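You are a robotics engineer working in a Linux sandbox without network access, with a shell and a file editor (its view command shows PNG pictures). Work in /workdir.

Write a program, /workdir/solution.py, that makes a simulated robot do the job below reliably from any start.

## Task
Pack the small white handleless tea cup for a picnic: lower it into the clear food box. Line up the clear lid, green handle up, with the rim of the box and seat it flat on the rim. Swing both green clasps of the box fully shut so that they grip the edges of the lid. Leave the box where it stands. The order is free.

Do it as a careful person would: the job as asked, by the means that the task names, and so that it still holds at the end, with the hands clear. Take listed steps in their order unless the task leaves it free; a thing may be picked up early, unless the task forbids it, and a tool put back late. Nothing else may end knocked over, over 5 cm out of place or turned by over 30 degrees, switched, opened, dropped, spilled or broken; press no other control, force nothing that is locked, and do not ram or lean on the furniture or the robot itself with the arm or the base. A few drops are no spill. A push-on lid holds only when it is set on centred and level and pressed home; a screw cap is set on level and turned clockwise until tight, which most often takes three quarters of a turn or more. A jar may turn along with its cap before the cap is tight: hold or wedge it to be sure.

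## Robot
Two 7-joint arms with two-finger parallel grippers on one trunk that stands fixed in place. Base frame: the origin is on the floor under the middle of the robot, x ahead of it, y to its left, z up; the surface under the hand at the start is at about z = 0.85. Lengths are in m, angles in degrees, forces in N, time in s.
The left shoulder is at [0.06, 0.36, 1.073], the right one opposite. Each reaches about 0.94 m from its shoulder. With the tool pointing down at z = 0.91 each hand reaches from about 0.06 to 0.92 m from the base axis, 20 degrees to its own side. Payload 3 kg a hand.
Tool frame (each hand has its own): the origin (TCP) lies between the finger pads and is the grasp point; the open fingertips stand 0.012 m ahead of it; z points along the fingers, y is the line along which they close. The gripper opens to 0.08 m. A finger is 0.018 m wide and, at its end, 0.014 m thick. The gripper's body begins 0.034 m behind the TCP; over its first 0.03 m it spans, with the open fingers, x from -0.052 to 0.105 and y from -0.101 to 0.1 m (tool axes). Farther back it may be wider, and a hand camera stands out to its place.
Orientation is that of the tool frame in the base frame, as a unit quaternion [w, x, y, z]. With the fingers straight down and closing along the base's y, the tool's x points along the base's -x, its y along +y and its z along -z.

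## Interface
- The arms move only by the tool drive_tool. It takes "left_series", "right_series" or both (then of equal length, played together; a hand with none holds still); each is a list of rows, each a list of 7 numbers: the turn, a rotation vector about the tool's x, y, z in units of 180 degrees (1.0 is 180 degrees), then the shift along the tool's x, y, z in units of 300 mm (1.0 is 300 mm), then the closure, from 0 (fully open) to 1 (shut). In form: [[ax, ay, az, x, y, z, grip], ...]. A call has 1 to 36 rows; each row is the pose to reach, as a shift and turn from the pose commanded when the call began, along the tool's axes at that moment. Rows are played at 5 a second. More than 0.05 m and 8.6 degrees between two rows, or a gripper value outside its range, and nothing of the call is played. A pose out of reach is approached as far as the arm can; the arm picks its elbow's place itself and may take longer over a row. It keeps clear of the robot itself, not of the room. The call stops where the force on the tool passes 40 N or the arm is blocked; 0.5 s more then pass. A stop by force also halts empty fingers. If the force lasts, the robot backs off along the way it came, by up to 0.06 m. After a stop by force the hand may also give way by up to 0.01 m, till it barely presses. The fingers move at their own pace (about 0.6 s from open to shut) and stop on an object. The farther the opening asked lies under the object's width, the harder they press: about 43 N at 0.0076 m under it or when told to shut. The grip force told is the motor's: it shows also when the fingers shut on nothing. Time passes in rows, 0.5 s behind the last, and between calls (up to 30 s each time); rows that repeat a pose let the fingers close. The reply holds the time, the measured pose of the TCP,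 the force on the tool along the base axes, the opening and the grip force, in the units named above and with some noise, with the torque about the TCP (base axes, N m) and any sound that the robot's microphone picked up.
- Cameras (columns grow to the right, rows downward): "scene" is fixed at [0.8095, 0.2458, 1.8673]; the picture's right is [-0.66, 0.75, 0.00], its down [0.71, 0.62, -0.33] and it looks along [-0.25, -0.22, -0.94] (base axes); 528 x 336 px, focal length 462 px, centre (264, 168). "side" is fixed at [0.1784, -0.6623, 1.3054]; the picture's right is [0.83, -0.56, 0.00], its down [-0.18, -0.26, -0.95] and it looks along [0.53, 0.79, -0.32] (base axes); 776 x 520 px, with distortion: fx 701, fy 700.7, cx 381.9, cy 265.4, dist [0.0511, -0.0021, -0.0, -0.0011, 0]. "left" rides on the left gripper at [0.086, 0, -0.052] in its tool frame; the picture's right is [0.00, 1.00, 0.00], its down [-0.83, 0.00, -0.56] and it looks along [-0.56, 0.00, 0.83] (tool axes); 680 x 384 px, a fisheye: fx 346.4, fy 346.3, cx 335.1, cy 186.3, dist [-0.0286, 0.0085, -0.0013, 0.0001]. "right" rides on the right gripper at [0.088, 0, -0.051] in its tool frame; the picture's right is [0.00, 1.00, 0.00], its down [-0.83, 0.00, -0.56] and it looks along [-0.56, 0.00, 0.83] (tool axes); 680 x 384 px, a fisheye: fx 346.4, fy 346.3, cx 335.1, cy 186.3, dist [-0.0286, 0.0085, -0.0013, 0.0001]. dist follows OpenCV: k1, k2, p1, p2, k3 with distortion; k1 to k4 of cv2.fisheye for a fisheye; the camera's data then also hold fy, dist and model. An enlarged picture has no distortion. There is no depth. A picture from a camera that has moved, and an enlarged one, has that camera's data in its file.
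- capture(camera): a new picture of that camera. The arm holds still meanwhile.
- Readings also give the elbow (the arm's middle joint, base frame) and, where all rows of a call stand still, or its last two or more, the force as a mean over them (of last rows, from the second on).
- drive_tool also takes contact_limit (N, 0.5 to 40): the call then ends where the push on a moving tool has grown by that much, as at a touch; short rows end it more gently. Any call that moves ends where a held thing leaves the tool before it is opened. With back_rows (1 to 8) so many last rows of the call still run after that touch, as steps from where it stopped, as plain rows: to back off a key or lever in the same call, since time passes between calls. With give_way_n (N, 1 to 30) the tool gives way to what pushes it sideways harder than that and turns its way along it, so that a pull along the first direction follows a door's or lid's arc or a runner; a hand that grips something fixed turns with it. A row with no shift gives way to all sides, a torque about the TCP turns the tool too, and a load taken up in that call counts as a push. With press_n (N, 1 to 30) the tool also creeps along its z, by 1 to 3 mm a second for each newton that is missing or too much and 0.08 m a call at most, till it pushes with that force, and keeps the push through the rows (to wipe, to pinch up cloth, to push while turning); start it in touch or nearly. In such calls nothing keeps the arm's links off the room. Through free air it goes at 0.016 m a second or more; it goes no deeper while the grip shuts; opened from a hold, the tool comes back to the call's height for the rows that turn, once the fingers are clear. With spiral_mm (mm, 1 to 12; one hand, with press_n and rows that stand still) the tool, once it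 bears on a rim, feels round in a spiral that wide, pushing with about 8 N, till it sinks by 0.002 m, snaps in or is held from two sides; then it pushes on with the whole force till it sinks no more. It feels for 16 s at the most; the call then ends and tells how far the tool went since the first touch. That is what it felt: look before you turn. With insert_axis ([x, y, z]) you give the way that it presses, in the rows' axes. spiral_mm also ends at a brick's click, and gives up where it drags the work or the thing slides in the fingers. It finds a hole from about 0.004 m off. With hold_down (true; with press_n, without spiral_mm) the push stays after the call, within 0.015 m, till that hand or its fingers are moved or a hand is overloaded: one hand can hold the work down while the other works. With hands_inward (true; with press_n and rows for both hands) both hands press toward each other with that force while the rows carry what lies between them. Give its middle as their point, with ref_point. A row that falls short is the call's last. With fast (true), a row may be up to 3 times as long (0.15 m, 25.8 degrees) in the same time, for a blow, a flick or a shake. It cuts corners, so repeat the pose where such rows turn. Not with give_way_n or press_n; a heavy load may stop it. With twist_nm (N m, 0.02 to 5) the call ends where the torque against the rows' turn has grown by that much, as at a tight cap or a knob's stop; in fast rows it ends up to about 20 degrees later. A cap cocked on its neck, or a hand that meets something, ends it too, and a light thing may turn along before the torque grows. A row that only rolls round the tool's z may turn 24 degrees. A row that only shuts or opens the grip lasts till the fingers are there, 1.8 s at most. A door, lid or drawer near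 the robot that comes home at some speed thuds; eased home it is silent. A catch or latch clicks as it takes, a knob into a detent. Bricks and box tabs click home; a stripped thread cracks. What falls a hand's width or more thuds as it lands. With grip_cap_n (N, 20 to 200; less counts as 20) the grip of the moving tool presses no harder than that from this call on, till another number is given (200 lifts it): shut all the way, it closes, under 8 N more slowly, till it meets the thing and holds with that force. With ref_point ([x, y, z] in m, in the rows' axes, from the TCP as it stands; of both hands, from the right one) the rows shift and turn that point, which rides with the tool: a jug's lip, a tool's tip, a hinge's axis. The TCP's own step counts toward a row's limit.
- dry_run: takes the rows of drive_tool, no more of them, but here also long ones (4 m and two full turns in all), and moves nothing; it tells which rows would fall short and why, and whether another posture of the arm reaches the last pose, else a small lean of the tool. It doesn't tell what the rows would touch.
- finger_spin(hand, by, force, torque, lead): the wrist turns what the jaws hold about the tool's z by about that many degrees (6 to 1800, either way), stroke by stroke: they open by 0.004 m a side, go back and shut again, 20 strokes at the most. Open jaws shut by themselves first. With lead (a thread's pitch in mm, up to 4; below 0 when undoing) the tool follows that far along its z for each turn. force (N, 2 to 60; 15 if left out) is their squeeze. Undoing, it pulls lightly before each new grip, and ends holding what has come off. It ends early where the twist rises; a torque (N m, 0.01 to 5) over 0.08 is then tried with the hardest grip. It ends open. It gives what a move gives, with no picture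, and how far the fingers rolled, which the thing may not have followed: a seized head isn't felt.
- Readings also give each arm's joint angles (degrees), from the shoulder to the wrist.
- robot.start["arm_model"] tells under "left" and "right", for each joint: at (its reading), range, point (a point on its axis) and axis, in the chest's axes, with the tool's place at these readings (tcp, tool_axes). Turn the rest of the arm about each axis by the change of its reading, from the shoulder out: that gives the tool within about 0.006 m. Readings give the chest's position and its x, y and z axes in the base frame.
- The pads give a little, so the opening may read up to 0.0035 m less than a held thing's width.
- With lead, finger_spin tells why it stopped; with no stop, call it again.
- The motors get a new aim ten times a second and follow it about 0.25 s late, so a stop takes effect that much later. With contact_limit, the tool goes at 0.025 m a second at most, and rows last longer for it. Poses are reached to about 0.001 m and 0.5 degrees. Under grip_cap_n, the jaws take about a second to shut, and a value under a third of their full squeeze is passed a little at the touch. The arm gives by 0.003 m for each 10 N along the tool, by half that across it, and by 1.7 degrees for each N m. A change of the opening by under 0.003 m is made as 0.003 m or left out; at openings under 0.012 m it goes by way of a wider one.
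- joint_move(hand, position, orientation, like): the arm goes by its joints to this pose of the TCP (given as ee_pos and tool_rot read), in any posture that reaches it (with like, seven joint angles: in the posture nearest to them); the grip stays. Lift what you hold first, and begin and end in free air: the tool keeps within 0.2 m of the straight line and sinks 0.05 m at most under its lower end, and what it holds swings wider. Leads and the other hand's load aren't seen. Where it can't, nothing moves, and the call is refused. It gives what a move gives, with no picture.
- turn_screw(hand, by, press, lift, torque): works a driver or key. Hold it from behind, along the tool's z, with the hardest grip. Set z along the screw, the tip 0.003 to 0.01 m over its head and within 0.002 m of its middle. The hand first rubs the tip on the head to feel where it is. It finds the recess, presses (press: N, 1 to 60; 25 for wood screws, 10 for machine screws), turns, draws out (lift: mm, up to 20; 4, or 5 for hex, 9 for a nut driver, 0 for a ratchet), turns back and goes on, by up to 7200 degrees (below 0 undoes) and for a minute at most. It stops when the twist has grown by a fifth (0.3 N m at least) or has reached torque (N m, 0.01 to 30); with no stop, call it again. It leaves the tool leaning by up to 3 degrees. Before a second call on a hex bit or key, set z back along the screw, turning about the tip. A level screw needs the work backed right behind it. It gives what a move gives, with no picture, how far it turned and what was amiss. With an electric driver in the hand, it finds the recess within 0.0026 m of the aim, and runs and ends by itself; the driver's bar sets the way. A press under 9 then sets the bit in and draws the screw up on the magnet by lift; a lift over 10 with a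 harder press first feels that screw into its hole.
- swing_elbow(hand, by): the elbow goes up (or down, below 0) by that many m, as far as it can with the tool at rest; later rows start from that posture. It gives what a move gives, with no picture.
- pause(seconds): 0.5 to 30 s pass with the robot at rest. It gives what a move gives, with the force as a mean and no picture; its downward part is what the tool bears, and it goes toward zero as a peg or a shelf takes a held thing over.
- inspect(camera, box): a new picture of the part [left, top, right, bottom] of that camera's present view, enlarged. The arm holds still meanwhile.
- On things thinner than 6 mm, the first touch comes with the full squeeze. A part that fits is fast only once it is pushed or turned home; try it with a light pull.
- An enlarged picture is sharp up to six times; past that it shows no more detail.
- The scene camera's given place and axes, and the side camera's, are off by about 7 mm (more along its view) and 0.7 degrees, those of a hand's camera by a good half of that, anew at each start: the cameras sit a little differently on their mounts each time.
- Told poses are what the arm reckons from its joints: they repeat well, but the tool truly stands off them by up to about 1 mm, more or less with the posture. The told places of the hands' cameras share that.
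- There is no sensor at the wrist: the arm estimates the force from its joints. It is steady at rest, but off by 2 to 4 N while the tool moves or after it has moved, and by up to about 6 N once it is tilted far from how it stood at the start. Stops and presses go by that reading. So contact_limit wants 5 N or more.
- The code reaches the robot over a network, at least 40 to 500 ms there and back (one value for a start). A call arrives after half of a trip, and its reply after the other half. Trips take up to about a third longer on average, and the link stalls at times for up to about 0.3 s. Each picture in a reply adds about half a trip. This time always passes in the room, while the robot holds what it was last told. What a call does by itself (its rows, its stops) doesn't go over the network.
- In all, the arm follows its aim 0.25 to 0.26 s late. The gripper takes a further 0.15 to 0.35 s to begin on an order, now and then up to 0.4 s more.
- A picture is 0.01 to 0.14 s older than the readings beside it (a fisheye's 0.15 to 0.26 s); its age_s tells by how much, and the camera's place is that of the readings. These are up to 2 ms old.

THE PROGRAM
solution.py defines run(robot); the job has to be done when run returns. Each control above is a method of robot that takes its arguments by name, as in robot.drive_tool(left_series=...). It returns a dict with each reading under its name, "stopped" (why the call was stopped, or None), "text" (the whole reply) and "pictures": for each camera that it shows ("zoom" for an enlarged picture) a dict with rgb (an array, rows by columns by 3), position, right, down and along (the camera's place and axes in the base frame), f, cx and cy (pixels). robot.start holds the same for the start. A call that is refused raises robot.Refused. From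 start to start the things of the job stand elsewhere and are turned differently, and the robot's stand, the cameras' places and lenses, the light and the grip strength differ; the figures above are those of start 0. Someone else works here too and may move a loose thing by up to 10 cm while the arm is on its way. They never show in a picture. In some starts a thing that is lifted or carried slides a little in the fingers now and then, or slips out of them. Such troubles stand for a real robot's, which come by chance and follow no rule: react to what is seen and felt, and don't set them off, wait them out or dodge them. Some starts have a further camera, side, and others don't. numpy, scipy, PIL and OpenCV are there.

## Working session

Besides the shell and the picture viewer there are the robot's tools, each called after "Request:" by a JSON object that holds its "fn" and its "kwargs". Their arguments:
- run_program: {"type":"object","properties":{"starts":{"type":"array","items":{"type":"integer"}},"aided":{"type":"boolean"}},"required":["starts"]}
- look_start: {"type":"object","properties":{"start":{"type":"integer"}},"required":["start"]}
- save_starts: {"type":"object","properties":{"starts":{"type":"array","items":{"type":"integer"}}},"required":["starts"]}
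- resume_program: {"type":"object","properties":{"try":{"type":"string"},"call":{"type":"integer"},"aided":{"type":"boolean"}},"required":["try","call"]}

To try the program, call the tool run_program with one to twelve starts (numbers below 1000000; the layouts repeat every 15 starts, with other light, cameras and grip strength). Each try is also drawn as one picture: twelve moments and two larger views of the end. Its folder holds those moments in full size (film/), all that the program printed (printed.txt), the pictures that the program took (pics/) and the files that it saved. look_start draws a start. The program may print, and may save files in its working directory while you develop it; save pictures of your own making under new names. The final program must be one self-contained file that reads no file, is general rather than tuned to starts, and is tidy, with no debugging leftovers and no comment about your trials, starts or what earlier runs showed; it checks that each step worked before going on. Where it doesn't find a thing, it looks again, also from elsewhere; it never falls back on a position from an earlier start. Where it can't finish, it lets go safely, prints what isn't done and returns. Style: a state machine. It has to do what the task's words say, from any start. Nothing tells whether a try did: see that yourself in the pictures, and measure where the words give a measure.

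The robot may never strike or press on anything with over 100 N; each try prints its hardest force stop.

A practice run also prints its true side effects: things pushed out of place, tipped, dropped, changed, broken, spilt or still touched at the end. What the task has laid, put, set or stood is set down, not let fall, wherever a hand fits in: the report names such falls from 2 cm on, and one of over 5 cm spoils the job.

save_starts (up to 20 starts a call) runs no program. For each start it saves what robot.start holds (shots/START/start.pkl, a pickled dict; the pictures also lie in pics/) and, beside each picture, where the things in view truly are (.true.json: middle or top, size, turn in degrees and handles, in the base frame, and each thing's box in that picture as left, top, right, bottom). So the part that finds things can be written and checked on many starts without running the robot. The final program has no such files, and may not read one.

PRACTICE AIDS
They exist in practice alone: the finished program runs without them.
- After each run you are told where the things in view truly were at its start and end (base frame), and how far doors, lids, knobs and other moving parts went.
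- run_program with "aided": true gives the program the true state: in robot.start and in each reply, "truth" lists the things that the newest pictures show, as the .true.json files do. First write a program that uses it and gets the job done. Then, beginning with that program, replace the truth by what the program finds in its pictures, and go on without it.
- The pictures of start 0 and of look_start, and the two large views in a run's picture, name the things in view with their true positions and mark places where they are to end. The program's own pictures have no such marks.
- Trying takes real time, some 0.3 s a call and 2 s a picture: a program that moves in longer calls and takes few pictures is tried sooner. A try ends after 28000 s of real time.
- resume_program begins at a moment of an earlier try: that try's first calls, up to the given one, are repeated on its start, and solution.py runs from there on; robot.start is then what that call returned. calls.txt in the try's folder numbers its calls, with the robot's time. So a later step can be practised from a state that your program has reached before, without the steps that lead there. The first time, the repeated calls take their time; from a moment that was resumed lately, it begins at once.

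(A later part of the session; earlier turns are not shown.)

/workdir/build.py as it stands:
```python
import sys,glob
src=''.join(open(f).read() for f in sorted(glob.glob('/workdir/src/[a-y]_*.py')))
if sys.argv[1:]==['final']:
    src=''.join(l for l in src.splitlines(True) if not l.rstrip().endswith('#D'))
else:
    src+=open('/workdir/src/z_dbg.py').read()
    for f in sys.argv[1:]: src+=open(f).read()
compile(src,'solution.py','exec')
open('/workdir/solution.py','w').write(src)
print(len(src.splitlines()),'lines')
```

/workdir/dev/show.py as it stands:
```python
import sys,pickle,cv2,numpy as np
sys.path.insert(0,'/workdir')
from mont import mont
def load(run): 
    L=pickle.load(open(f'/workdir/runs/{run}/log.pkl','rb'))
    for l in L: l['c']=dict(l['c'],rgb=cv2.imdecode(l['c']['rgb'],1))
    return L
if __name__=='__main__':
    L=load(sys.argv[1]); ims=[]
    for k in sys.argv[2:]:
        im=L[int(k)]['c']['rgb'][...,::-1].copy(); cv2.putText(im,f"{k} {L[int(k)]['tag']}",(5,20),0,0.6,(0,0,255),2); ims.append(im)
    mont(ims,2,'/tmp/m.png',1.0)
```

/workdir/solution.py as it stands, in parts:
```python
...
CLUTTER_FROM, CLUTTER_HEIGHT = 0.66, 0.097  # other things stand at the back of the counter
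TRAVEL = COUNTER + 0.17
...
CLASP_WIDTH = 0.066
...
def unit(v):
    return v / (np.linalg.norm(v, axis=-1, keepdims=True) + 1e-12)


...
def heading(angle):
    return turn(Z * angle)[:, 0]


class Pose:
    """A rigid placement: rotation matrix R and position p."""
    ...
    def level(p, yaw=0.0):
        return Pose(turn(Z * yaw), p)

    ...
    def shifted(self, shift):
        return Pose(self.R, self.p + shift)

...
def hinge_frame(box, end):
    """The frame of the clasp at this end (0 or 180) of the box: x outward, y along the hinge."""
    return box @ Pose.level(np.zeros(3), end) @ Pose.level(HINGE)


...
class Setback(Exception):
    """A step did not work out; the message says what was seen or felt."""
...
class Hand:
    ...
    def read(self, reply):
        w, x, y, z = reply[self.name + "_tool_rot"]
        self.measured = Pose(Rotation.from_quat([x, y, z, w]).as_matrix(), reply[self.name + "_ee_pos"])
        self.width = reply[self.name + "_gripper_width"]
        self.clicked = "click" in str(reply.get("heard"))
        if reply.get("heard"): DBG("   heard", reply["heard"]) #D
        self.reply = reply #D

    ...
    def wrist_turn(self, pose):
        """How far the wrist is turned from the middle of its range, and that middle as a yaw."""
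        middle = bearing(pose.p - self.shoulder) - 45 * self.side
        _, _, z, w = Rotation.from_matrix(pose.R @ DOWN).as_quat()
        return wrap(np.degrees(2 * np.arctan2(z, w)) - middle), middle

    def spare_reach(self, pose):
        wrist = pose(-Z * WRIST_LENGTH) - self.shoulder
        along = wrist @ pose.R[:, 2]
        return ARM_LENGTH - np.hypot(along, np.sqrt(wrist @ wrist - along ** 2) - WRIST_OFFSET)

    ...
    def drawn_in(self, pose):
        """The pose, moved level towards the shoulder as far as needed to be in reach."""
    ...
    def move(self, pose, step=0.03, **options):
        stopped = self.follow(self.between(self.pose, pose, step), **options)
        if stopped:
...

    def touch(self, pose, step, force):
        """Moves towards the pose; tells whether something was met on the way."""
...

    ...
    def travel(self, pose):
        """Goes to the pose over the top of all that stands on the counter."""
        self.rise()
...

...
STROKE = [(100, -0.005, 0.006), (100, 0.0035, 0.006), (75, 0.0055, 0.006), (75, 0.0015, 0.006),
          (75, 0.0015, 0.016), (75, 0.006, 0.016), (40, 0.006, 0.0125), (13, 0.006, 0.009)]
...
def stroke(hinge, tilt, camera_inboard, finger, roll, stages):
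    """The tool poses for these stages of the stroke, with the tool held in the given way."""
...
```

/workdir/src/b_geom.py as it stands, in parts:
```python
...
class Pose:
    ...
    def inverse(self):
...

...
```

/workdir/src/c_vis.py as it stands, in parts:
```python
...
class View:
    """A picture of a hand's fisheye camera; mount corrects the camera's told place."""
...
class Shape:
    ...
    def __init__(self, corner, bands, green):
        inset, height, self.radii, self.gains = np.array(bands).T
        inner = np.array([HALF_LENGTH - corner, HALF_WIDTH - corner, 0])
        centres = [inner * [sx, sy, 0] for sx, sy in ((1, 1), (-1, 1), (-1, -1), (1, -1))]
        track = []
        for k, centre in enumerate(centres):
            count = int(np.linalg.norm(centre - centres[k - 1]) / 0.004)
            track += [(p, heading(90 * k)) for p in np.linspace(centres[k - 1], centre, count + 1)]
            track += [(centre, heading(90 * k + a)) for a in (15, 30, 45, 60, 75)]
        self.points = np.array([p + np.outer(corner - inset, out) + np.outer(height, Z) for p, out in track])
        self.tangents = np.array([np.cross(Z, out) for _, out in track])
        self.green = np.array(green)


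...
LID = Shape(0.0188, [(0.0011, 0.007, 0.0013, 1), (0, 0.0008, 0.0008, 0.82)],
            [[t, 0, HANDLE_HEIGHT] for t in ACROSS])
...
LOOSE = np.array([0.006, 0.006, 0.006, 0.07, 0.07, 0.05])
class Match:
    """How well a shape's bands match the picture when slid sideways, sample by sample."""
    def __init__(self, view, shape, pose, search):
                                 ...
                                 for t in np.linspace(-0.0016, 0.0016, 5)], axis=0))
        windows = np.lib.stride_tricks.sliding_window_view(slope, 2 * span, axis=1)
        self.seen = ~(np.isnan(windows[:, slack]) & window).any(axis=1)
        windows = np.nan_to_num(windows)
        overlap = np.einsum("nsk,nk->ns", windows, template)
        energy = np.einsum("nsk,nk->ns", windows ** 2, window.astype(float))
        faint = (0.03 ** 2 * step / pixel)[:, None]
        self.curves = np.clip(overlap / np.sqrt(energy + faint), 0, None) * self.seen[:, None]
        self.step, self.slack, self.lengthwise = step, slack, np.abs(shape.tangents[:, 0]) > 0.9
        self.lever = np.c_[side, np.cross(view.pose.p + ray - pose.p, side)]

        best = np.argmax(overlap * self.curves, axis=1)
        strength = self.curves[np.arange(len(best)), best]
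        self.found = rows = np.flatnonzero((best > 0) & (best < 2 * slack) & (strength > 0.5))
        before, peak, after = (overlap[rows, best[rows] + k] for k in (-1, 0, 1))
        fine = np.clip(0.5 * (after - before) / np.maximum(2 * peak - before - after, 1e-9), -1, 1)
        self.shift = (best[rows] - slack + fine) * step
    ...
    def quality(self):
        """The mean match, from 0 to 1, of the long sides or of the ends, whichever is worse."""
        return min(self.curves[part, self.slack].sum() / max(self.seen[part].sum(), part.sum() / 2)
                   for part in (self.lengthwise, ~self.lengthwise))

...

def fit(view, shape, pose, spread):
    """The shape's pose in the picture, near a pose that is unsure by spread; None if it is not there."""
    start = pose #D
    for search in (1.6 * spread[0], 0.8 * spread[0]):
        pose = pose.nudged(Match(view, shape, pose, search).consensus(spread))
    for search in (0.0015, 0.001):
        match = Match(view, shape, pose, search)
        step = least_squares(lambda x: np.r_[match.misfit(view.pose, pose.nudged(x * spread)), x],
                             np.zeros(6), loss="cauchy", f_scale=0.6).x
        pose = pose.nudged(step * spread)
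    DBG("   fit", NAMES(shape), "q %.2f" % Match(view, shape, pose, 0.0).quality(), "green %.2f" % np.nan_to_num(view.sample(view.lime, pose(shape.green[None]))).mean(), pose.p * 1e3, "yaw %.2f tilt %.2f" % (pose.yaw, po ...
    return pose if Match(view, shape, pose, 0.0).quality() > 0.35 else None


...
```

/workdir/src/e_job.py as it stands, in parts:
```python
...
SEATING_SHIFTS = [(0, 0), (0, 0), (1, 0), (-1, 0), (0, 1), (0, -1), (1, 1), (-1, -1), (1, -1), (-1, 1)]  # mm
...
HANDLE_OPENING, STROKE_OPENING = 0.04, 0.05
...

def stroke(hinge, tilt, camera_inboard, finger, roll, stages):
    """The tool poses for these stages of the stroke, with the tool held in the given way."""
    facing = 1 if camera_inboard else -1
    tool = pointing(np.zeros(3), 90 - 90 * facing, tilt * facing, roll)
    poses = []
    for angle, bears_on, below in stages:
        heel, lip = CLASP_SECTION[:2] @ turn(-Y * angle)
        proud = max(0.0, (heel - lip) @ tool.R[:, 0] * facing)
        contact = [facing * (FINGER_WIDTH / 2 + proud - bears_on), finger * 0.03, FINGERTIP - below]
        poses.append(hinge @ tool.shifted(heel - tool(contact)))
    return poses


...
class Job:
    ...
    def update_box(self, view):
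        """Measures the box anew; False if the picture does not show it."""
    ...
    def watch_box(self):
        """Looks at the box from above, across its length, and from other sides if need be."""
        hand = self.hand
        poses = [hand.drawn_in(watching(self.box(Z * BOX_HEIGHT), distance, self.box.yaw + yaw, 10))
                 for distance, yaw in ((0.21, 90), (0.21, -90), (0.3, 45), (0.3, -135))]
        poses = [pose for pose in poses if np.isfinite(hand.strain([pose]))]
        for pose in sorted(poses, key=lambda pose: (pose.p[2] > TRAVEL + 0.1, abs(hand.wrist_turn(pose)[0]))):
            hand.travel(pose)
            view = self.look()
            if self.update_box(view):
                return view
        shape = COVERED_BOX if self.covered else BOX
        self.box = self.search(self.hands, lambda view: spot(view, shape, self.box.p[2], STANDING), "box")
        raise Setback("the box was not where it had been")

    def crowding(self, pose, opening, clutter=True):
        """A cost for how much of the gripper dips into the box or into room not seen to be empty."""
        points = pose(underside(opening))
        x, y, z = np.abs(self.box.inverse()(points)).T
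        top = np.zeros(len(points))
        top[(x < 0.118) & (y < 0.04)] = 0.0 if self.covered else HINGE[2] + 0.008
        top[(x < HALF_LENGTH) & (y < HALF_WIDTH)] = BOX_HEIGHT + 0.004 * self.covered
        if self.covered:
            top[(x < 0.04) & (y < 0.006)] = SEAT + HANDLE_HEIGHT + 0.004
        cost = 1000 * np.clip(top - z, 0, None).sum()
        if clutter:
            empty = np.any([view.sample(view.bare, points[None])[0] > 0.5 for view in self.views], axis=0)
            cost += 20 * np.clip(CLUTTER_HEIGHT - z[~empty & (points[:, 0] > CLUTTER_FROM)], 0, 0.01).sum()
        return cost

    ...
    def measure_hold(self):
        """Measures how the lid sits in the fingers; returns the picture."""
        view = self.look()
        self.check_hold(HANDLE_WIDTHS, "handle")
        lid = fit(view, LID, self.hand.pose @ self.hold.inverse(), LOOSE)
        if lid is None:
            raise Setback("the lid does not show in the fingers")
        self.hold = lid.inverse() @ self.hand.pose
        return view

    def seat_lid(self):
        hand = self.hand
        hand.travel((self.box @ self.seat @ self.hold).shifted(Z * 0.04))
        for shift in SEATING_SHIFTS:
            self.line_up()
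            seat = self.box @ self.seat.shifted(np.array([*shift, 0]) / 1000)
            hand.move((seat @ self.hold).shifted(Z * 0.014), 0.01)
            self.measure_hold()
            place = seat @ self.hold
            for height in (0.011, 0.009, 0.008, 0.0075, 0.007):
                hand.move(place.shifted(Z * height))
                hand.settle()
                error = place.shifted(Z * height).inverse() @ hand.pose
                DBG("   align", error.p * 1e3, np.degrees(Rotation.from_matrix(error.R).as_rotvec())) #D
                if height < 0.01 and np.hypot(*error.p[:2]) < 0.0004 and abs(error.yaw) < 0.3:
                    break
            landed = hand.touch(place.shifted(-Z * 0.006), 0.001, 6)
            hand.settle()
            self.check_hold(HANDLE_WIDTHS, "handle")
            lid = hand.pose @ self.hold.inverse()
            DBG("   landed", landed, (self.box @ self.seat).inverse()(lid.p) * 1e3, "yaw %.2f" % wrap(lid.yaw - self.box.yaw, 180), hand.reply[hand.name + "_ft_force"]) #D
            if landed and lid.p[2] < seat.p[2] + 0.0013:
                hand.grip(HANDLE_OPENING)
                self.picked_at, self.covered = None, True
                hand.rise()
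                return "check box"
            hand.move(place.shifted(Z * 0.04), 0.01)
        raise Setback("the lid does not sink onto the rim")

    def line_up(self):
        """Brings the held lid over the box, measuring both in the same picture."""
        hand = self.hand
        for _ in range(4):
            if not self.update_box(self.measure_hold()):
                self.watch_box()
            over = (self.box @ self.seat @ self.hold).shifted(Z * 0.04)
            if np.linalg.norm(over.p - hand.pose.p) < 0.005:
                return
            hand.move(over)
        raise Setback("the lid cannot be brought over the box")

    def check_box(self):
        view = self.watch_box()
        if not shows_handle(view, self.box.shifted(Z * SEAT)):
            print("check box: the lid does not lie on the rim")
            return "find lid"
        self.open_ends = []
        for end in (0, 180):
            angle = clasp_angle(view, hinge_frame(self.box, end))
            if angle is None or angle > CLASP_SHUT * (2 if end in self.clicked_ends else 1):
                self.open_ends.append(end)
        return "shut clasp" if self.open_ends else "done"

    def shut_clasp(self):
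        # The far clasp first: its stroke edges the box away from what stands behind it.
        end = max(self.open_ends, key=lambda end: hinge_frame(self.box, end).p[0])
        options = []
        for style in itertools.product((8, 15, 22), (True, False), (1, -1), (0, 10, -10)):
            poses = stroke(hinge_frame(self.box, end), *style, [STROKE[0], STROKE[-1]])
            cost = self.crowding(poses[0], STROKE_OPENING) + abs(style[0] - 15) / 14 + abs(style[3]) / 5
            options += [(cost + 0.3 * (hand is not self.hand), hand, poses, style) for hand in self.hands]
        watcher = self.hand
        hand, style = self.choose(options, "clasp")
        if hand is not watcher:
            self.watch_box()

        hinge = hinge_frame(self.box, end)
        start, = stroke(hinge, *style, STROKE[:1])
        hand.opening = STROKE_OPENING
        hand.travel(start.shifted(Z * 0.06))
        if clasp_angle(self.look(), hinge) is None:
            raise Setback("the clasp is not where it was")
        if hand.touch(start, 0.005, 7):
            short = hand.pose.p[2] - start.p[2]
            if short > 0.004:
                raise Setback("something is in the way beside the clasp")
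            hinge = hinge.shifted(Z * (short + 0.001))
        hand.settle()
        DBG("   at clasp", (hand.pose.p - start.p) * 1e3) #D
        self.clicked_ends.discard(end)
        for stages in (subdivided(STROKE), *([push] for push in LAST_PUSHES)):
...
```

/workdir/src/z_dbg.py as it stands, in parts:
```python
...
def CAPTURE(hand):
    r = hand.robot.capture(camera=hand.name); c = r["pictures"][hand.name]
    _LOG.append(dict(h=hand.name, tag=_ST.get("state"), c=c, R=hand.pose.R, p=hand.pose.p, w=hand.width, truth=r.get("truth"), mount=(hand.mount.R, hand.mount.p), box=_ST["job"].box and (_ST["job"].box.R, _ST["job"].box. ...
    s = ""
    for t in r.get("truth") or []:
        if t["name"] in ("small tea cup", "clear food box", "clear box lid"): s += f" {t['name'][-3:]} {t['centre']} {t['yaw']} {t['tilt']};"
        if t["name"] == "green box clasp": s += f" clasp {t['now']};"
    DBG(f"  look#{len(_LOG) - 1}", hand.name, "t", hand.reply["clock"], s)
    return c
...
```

View /tmp/m.png

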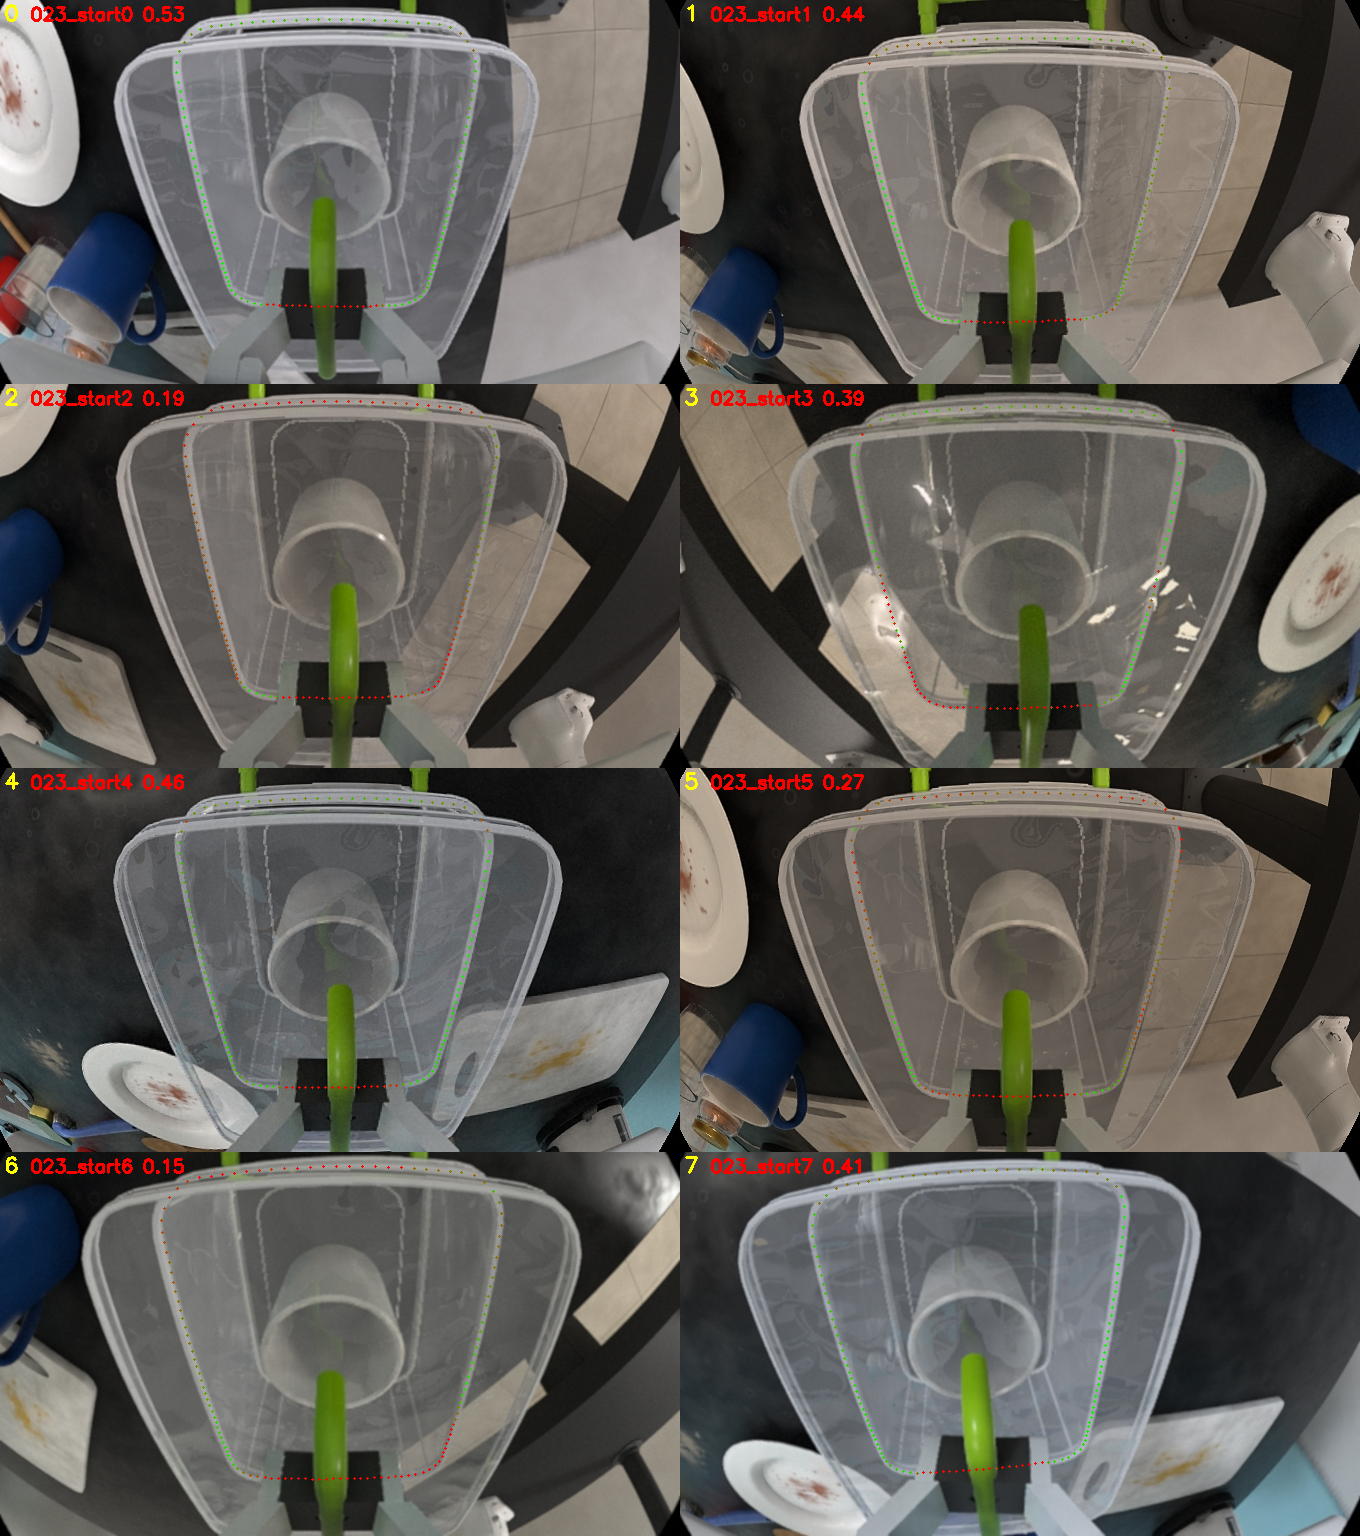

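```bash
cd /workdir; grep -H "landed\|align" runs/023_start*/debug.txt | cut -c10-140; python3 - <<'E'
import sys,json,itertools; sys.path.insert(0,'/workdir')
import solution as S, numpy as np, pickle
class R: pass
for n in range(15):
    r=R(); r.start=pickle.load(open(f'/workdir/shots/{n}/start.pkl','rb'))
    T=json.load(open(f'/workdir/shots/{n}/pics/000_scene.true.json'))['things']
    b=[t for t in T if t['name']=='clear food box'][0]
    box=S.Pose.level([*b['centre'][:2],0.85],b['yaw']+90)
    hands=[S.Hand(r,'left'),S.Hand(r,'right')]
    end=max((0,180),key=lambda e:S.hinge_frame(box,e).p[0])
    out=[]
    for tilt,cam in ((8,True),(15,True),(8,False),(2,True)):
        best=max((min(h.spare_reach(p) for p in S.stroke(S.hinge_frame(box,end),tilt,cam,f,0,[S.STROKE[0],S.STROKE[-1]])) for h in hands for f in (1,-1)
                 if abs(h.wrist_turn(S.stroke(S.hinge_frame(box,end),tilt,cam,f,0,[S.STROKE[0]])[0])[0])<155),default=-1)
        out.append(f"{tilt}{'in' if cam else 'out'} {best*1e3:4.0f}")
    print(n,b['centre'],b['yaw'],out)
E
```

```text
start0/debug.txt:   landed True [ 0.4 -0.3 -0.6]
start0/debug.txt:   align [-0.2 -0.1  0.3] [ 0.1  0.1 -0.2]
start0/debug.txt:   align [ 0.3  0.3 -0.2] [ 0.1  0.1 -0.2]
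start0/debug.txt:   align [ 0.1  0.2 -0.2] [-0.2 -0.2  0.2]
start0/debug.txt:   landed True [-0.4  0.2 -0.1] yaw -0.14 [-0.5, 0.9, 0.4]
start1/debug.txt:   landed True [-0.1 -0.4  0.8]
start1/debug.txt:   align [-0.2  0.1  0.2] [ 0.4 -0.  -0.3]
start1/debug.txt:   align [-0.1 -0.1 -0.7] [-0.2 -0.   0. ]
start1/debug.txt:   landed True [ 0.3  0.2 -0.3] yaw -0.04 [0.1, -2.6, 0.2]
start2/debug.txt:   landed True [0.5 0.5 0.4]
start2/debug.txt:   align [0.3 0.3 0.3] [-0.   0.1 -0. ]
start2/debug.txt:   align [ 0.1 -0.1 -0.2] [-0.   0.1 -0. ]
start2/debug.txt:   landed True [ 0.6 -0.6 -0.4] yaw -0.03 [-0.3, 1.1, 0.7]
start3/debug.txt:   landed True [ 0.9  0.5 -0.3]
start3/debug.txt:   align [ 0.6 -0.2  0.5] [-0.2  0.2 -0.1]
start3/debug.txt:   align [-0.7  0.9 -0.2] [-0.1 -0.4 -0.1]
start3/debug.txt:   align [ 0.4 -0.  -0.4] [ 0.4  0.1 -0.1]
start3/debug.txt:   align [ 0.2 -0.1  0.4] [-0.   0.1 -0.1]
start3/debug.txt:   landed True [-0.3  0.1  0.2] yaw 0.08 [-1.5, -1.5, 1.7]
start4/debug.txt:   landed True [ 0.5 -0.5  0.5]
start4/debug.txt:   align [ 0.3 -0.1 -0.4] [ 0.  -0.2 -0.3]
start4/debug.txt:   align [-0.7 -0.1  0.2] [0.4 0.4 0.2]
start4/debug.txt:   align [ 0.1 -0.   0.1] [-0.2 -0.3  0.2]
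start4/debug.txt:   landed True [ 0.4 -0.2  0.2] yaw 0.15 [1.0, 1.1, 0.8]
start5/debug.txt:   landed True [0.4 0.  0. ]
start5/debug.txt:   align [-0.1 -0.3  0.2] [ 0.1 -0.1  0.1]
start5/debug.txt:   align [-0.   0.4 -0.2] [ 0.1 -0.1  0.1]
start5/debug.txt:   landed True [0.2 0.2 0.8] yaw 0.36 [2.1, -0.8, -1.1]
start6/debug.txt:   landed True [-0.1 -1.4  0.6]
start6/debug.txt:   align [-0.2 -0.6 -0.5] [-0.  -0.2  0.2]
start6/debug.txt:   align [ 0.1  0.7 -0.4] [-0.2  0.3  0.2]
start6/debug.txt:   align [-0.8  0.1  0.6] [ 0.2 -0.2 -0.2]
start6/debug.txt:   align [ 0.2 -0.7  0.2] [ 0.1  0.4 -0.2]
start6/debug.txt:   align [ 0.2  0.4 -0.3] [-0.2 -0.3  0.3]
start6/debug.txt:   landed True [-0.3 -0.1  0.3] yaw -0.00 [0.0, -1.4, 1.6]
start7/debug.txt:   landed True [-0.6 -0.3  0.1]
start7/debug.txt:   align [0.4 0.7 0.5] [ 0.1 -0.1  0. ]
start7/debug.txt:   align [-0.2 -0.6 -0.4] [-0.3 -0.1  0. ]
start7/debug.txt:   align [-0.7  0.5 -0.5] [ 0.1 -0.1  0. ]
start7/debug.txt:   align [ 0.5 -0.3  0.1] [0.1 0.5 0. ]
start7/debug.txt:   align [0.4 0.6 0.3] [ 0.1 -0.1  0. ]
start7/debug.txt:   landed True [ 0.2 -0.1 -0.1] yaw -0.03 [1.8, 1.4, 0.5]
0 [0.642, 0.108, 0.891] 165.0 ['8in  199', '15in  198', '8out  199', '2in  200']
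1 [0.561, 0.079, 0.891] 179.0 ['8in  300', '15in  307', '8out  300', '2in  292']
2 [0.603, 0.021, 0.891] -163.0 ['8in  192', '15in  196', '8out  192', '2in  189']
3 [0.621, 0.183, 0.891] 161.0 ['8in  217', '15in  210', '8out  217', '2in  223']
4 [0.632, 0.18, 0.891] 87.0 ['8in   55', '15in   29', '8out   55', '2in   77']
5 [0.616, -0.002, 0.891] 179.0 ['8in   64', '15in   46', '8out  220', '2in   79']
6 [0.616, 0.077, 0.891] -140.0 ['8in  102', '15in   95', '8out  102', '2in  106']
7 [0.648, 0.207, 0.891] 97.0 ['8in   55', '15in   30', '8out   55', '2in   76']
8 [0.555, 0.062, 0.891] -110.0 ['8in   84', '15in   67', '8out   84', '2in   99']
9 [0.694, 0.009, 0.891] -3.0 ['8in  149', '15in  156', '8out  149', '2in  141']
10 [0.561, -0.029, 0.891] -179.0 ['8in   79', '15in   59', '8out  282', '2in   96']
11 [0.663, 0.109, 0.891] 130.0 ['8in   87', '15in   71', '8out   87', '2in  101']
12 [0.65, -0.01, 0.891] 114.0 ['8in   29', '15in   11', '8out   29', '2in   44']
13 [0.611, 0.042, 0.891] 116.0 ['8in   88', '15in   69', '8out   88', '2in  103']
14 [0.663, 0.003, 0.891] -70.0 ['8in   13', '15in   -7', '8out   13', '2in   29']
```

```bash
cd /workdir; python3 - <<'E'
p='src/e_job.py'; s=open(p).read()
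s=s.replace("def stroke(hinge, tilt, camera_inboard, finger, roll, stages):","def stroke(hinge, tilt, camera_inboard, finger, stages):")
s=s.replace("90 - 90 * facing, tilt * facing, roll)","90 - 90 * facing, tilt * facing)")
s=s.replace("itertools.product((8, 15, 22), (True, False), (1, -1), (0, 10, -10)):","itertools.product((15, 8, 3), (True, False), (1, -1)):")
s=s.replace("cost = self.crowding(poses[0], STROKE_OPENING) + abs(style[0] - 15) / 14 + abs(style[3]) / 5","cost = self.crowding(poses[0], STROKE_OPENING) + {15: 0, 8: 0.5, 3: 50}[style[0]]")
s=s.replace("start, = stroke(hinge, *style, STROKE[:1])","start = stroke(hinge, *style, STROKE[:1])[0].shifted(hinge.R @ X * 0.00025 * style[0])")
s=s.replace("hand.travel(start.shifted(Z * 0.06))","hand.travel(hand.drawn_in(start.shifted(Z * 0.06)))")
s=s.replace("        if hand.touch(start, 0.005, 7):","        hand.move(start.shifted(Z * 0.045))\n        if hand.touch(start, 0.005, 7):")
s=s.replace("(points[:, 0] > CLUTTER_FROM)], 0, 0.01).sum()","(points[:, 0] > CLUTTER_FROM)], 0, 0.025).sum()")
a=s.index('    def seat_lid'); b=s.index('            self.line_up()')
s=s[:a]+'''    def seat_lid(self):
        hand = self.hand
        for shift in SEATING_SHIFTS:
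'''+s[b:]
s=s.replace('''            hand.move((seat @ self.hold).shifted(Z * 0.014), 0.01)
''','''            hand.move((seat @ self.hold).shifted(Z * 0.02), 0.01)
''')
a=s.index('    def line_up'); b=s.index('    def check_box')
s=s[:a]+'''    def line_up(self):
        """Measures the held lid and the box in one picture, from where the box's end shows through the lid."""
        def viewpoint():
            place = self.box @ self.seat @ self.hold
            return place.shifted(0.025 * unit(place.R[:, 0] * [1, 1, 0]) + Z * 0.04)

        hand = self.hand
        if hand.pose.p[2] < TRAVEL - 0.01:
            hand.move(viewpoint(), 0.01)
        for _ in range(4):
            if np.linalg.norm(viewpoint().p - hand.pose.p) > 0.002:
                hand.travel(viewpoint())
            if not self.update_box(self.measure_hold()):
                self.watch_box()
            elif np.linalg.norm(viewpoint().p - hand.pose.p) < 0.008:
                return
        raise Setback("the lid cannot be brought over the box")

'''+s[b:]
s=s.replace('''        hand = self.hand
        if hand.pose.p[2] < TRAVEL - 0.01:
            hand.move(viewpoint(), 0.01)
        for _ in range(4):
            if np.linalg.norm(viewpoint().p - hand.pose.p) > 0.002:
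                hand.travel(viewpoint())
''','''        hand = self.hand
        for _ in range(4):
            hand.travel(viewpoint())
''')
s=s.replace('''            hand.move(place.shifted(Z * 0.04), 0.01)
        raise Setback("the lid does not sink''','''        raise Setback("the lid does not sink''')
open(p,'w').write(s)
p='src/c_vis.py'; s=open(p).read()
s=s.replace("self.step, self.slack, self.lengthwise = step, slack, np.abs(shape.tangents[:, 0]) > 0.9","self.step, self.slack, self.parts = step, slack, (shape.sides, shape.corners)")
s=s.replace("of the long sides or of the ends, whichever","of the long sides or of the corners, whichever")
s=s.replace("for part in (self.lengthwise, ~self.lengthwise))","for part in self.parts)")
s=s.replace("        self.green = np.array(green)\n","        self.sides = np.abs(self.tangents[:, 0]) > 0.9\n        self.corners = ~self.sides & (np.abs(self.points[:, 0, 1]) > CLASP_WIDTH / 2 + 0.003)\n        self.green = np.array(green)\n")
open(p,'w').write(s)
p='src/z_dbg.py'; s=open(p).read()
s=s.replace('''t["name"] == "green box clasp": s += f" clasp {t['now']};"''','''t["name"] == "green box clasp": s += f" c {t['now']};"''')
open(p,'w').write(s)
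E
python3 build.py; cat > dev/t_q.py <<'E'
# quality of true fits and of false fits on logged pictures
import sys; sys.path.insert(0,'/workdir'); sys.path.insert(0,'/workdir/dev')
import solution as S, numpy as np, collections
from show import load
S.DBG=lambda *a:None
rng=np.random.default_rng(0)
T=collections.defaultdict(list); F=collections.defaultdict(list)
def rawfit(v,shape,pose,spread):
    q=[]; orig=S.Match.quality
    def spy(self): r=orig(self); q.append(r); return 1
    S.Match.quality=spy; p=S.fit(v,shape,pose,spread); S.Match.quality=orig
    return p,q[-1]
for run in sys.argv[1:]:
  for k,l in enumerate(load(run)):
    t={x['name']:x for x in l['truth'] or []}
    if l['tag'] in ('find box','calibrate','shut clasp','find cup','pick cup'): continue
    v=S.View(l['c'],S.Pose(*l['mount'])); jobs=[]
    if 'clear food box' in t and l['tag'] in ('check box','place cup','check cup','seat lid'):
        b=t['clear food box']; jobs.append(('box',S.COVERED_BOX if l['tag']=='check box' else S.BOX,S.Pose.level([*b['centre'][:2],0.85],b['yaw']+90),S.STANDING))
    if 'clear box lid' in t and l['tag'] in ('find lid','pick lid','seat lid') and t['clear box lid']['tilt']<3:
        b=t['clear box lid']; jobs.append(('lid',S.LID,S.Pose.level(np.array(b['centre'])-S.Z*0.019,b['yaw']+90),S.LOOSE))
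    for name,shape,pose,spread in jobs:
        p,q=rawfit(v,shape,pose,spread); T[l['tag'],name].append((round(q,2),))
        a=rng.uniform(0,360) if rng.random()<0.5 else pose.yaw+rng.choice([0,180]); d=rng.uniform(0.02,0.05)
        p2,q=rawfit(v,shape,pose.shifted(S.heading(a)*d),spread)
        if np.linalg.norm(p2.p-pose.p)>0.005: F[l['tag'],name].append(round(q,2))
for k in T: print(k,'true',sorted(float(x[0]) for x in T[k])[:8],'false',sorted(map(float,F[k]))[-8:])
E
cd /tmp; time python3 /workdir/dev/t_q.py 023_start{0,1,2,3,4,5,6,7}
```

```text
969 lines
('place cup', 'box') true [0.43, 0.43, 0.48, 0.5, 0.5, 0.51, 0.52, 0.52] false [0.07, 0.13, 0.14, 0.17, 0.18, 0.18, 0.25, 0.27]
('check cup', 'box') true [0.65, 0.78, 0.79, 0.82, 0.82, 0.84, 0.85, 0.85] false [0.11, 0.14, 0.15, 0.15, 0.17, 0.19, 0.2, 0.24]
('find lid', 'lid') true [0.61, 0.62, 0.65, 0.66, 0.67, 0.67, 0.69, 0.7] false [0.04, 0.06, 0.08, 0.08, 0.11, 0.12, 0.12, 0.13]
('pick lid', 'lid') true [0.44, 0.45, 0.55, 0.57, 0.58, 0.59, 0.6, 0.63] false [0.11, 0.12, 0.13, 0.14, 0.15, 0.16, 0.18, 0.28]
('seat lid', 'box') true [0.09, 0.11, 0.15, 0.3, 0.35, 0.4, 0.42, 0.46] false [0.13, 0.14, 0.14, 0.15, 0.16, 0.17, 0.26, 0.28]
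('seat lid', 'lid') true [0.41, 0.41, 0.43, 0.43, 0.44, 0.5, 0.53, 0.57] false [0.11, 0.12, 0.12, 0.13, 0.15, 0.2, 0.2, 0.24]
('check box', 'box') true [0.41, 0.42, 0.53, 0.56, 0.58, 0.58, 0.58, 0.58] false [0.16, 0.17, 0.17, 0.17, 0.18, 0.18, 0.2, 0.33]
real	0m37.530s
user	1m3.881s
sys	0m0.370s
```

```bash
cd /workdir; python3 - <<'E'
p='src/c_vis.py'; s=open(p).read()
s=s.replace("def fit(view, shape, pose, spread):","def fit(view, shape, pose, spread, least=0.35):")
s=s.replace("return pose if Match(view, shape, pose, 0.0).quality() > 0.35 else None","return pose if Match(view, shape, pose, 0.0).quality() > least else None")
open(p,'w').write(s)
p='src/e_job.py'; s=open(p).read()
s=s.replace("lid = fit(view, LID, self.hand.pose @ self.hold.inverse(), LOOSE)","lid = fit(view, LID, self.hand.pose @ self.hold.inverse(), LOOSE, least=0.28)")
open(p,'w').write(s)
E
python3 build.py
```

```text
969 lines
```

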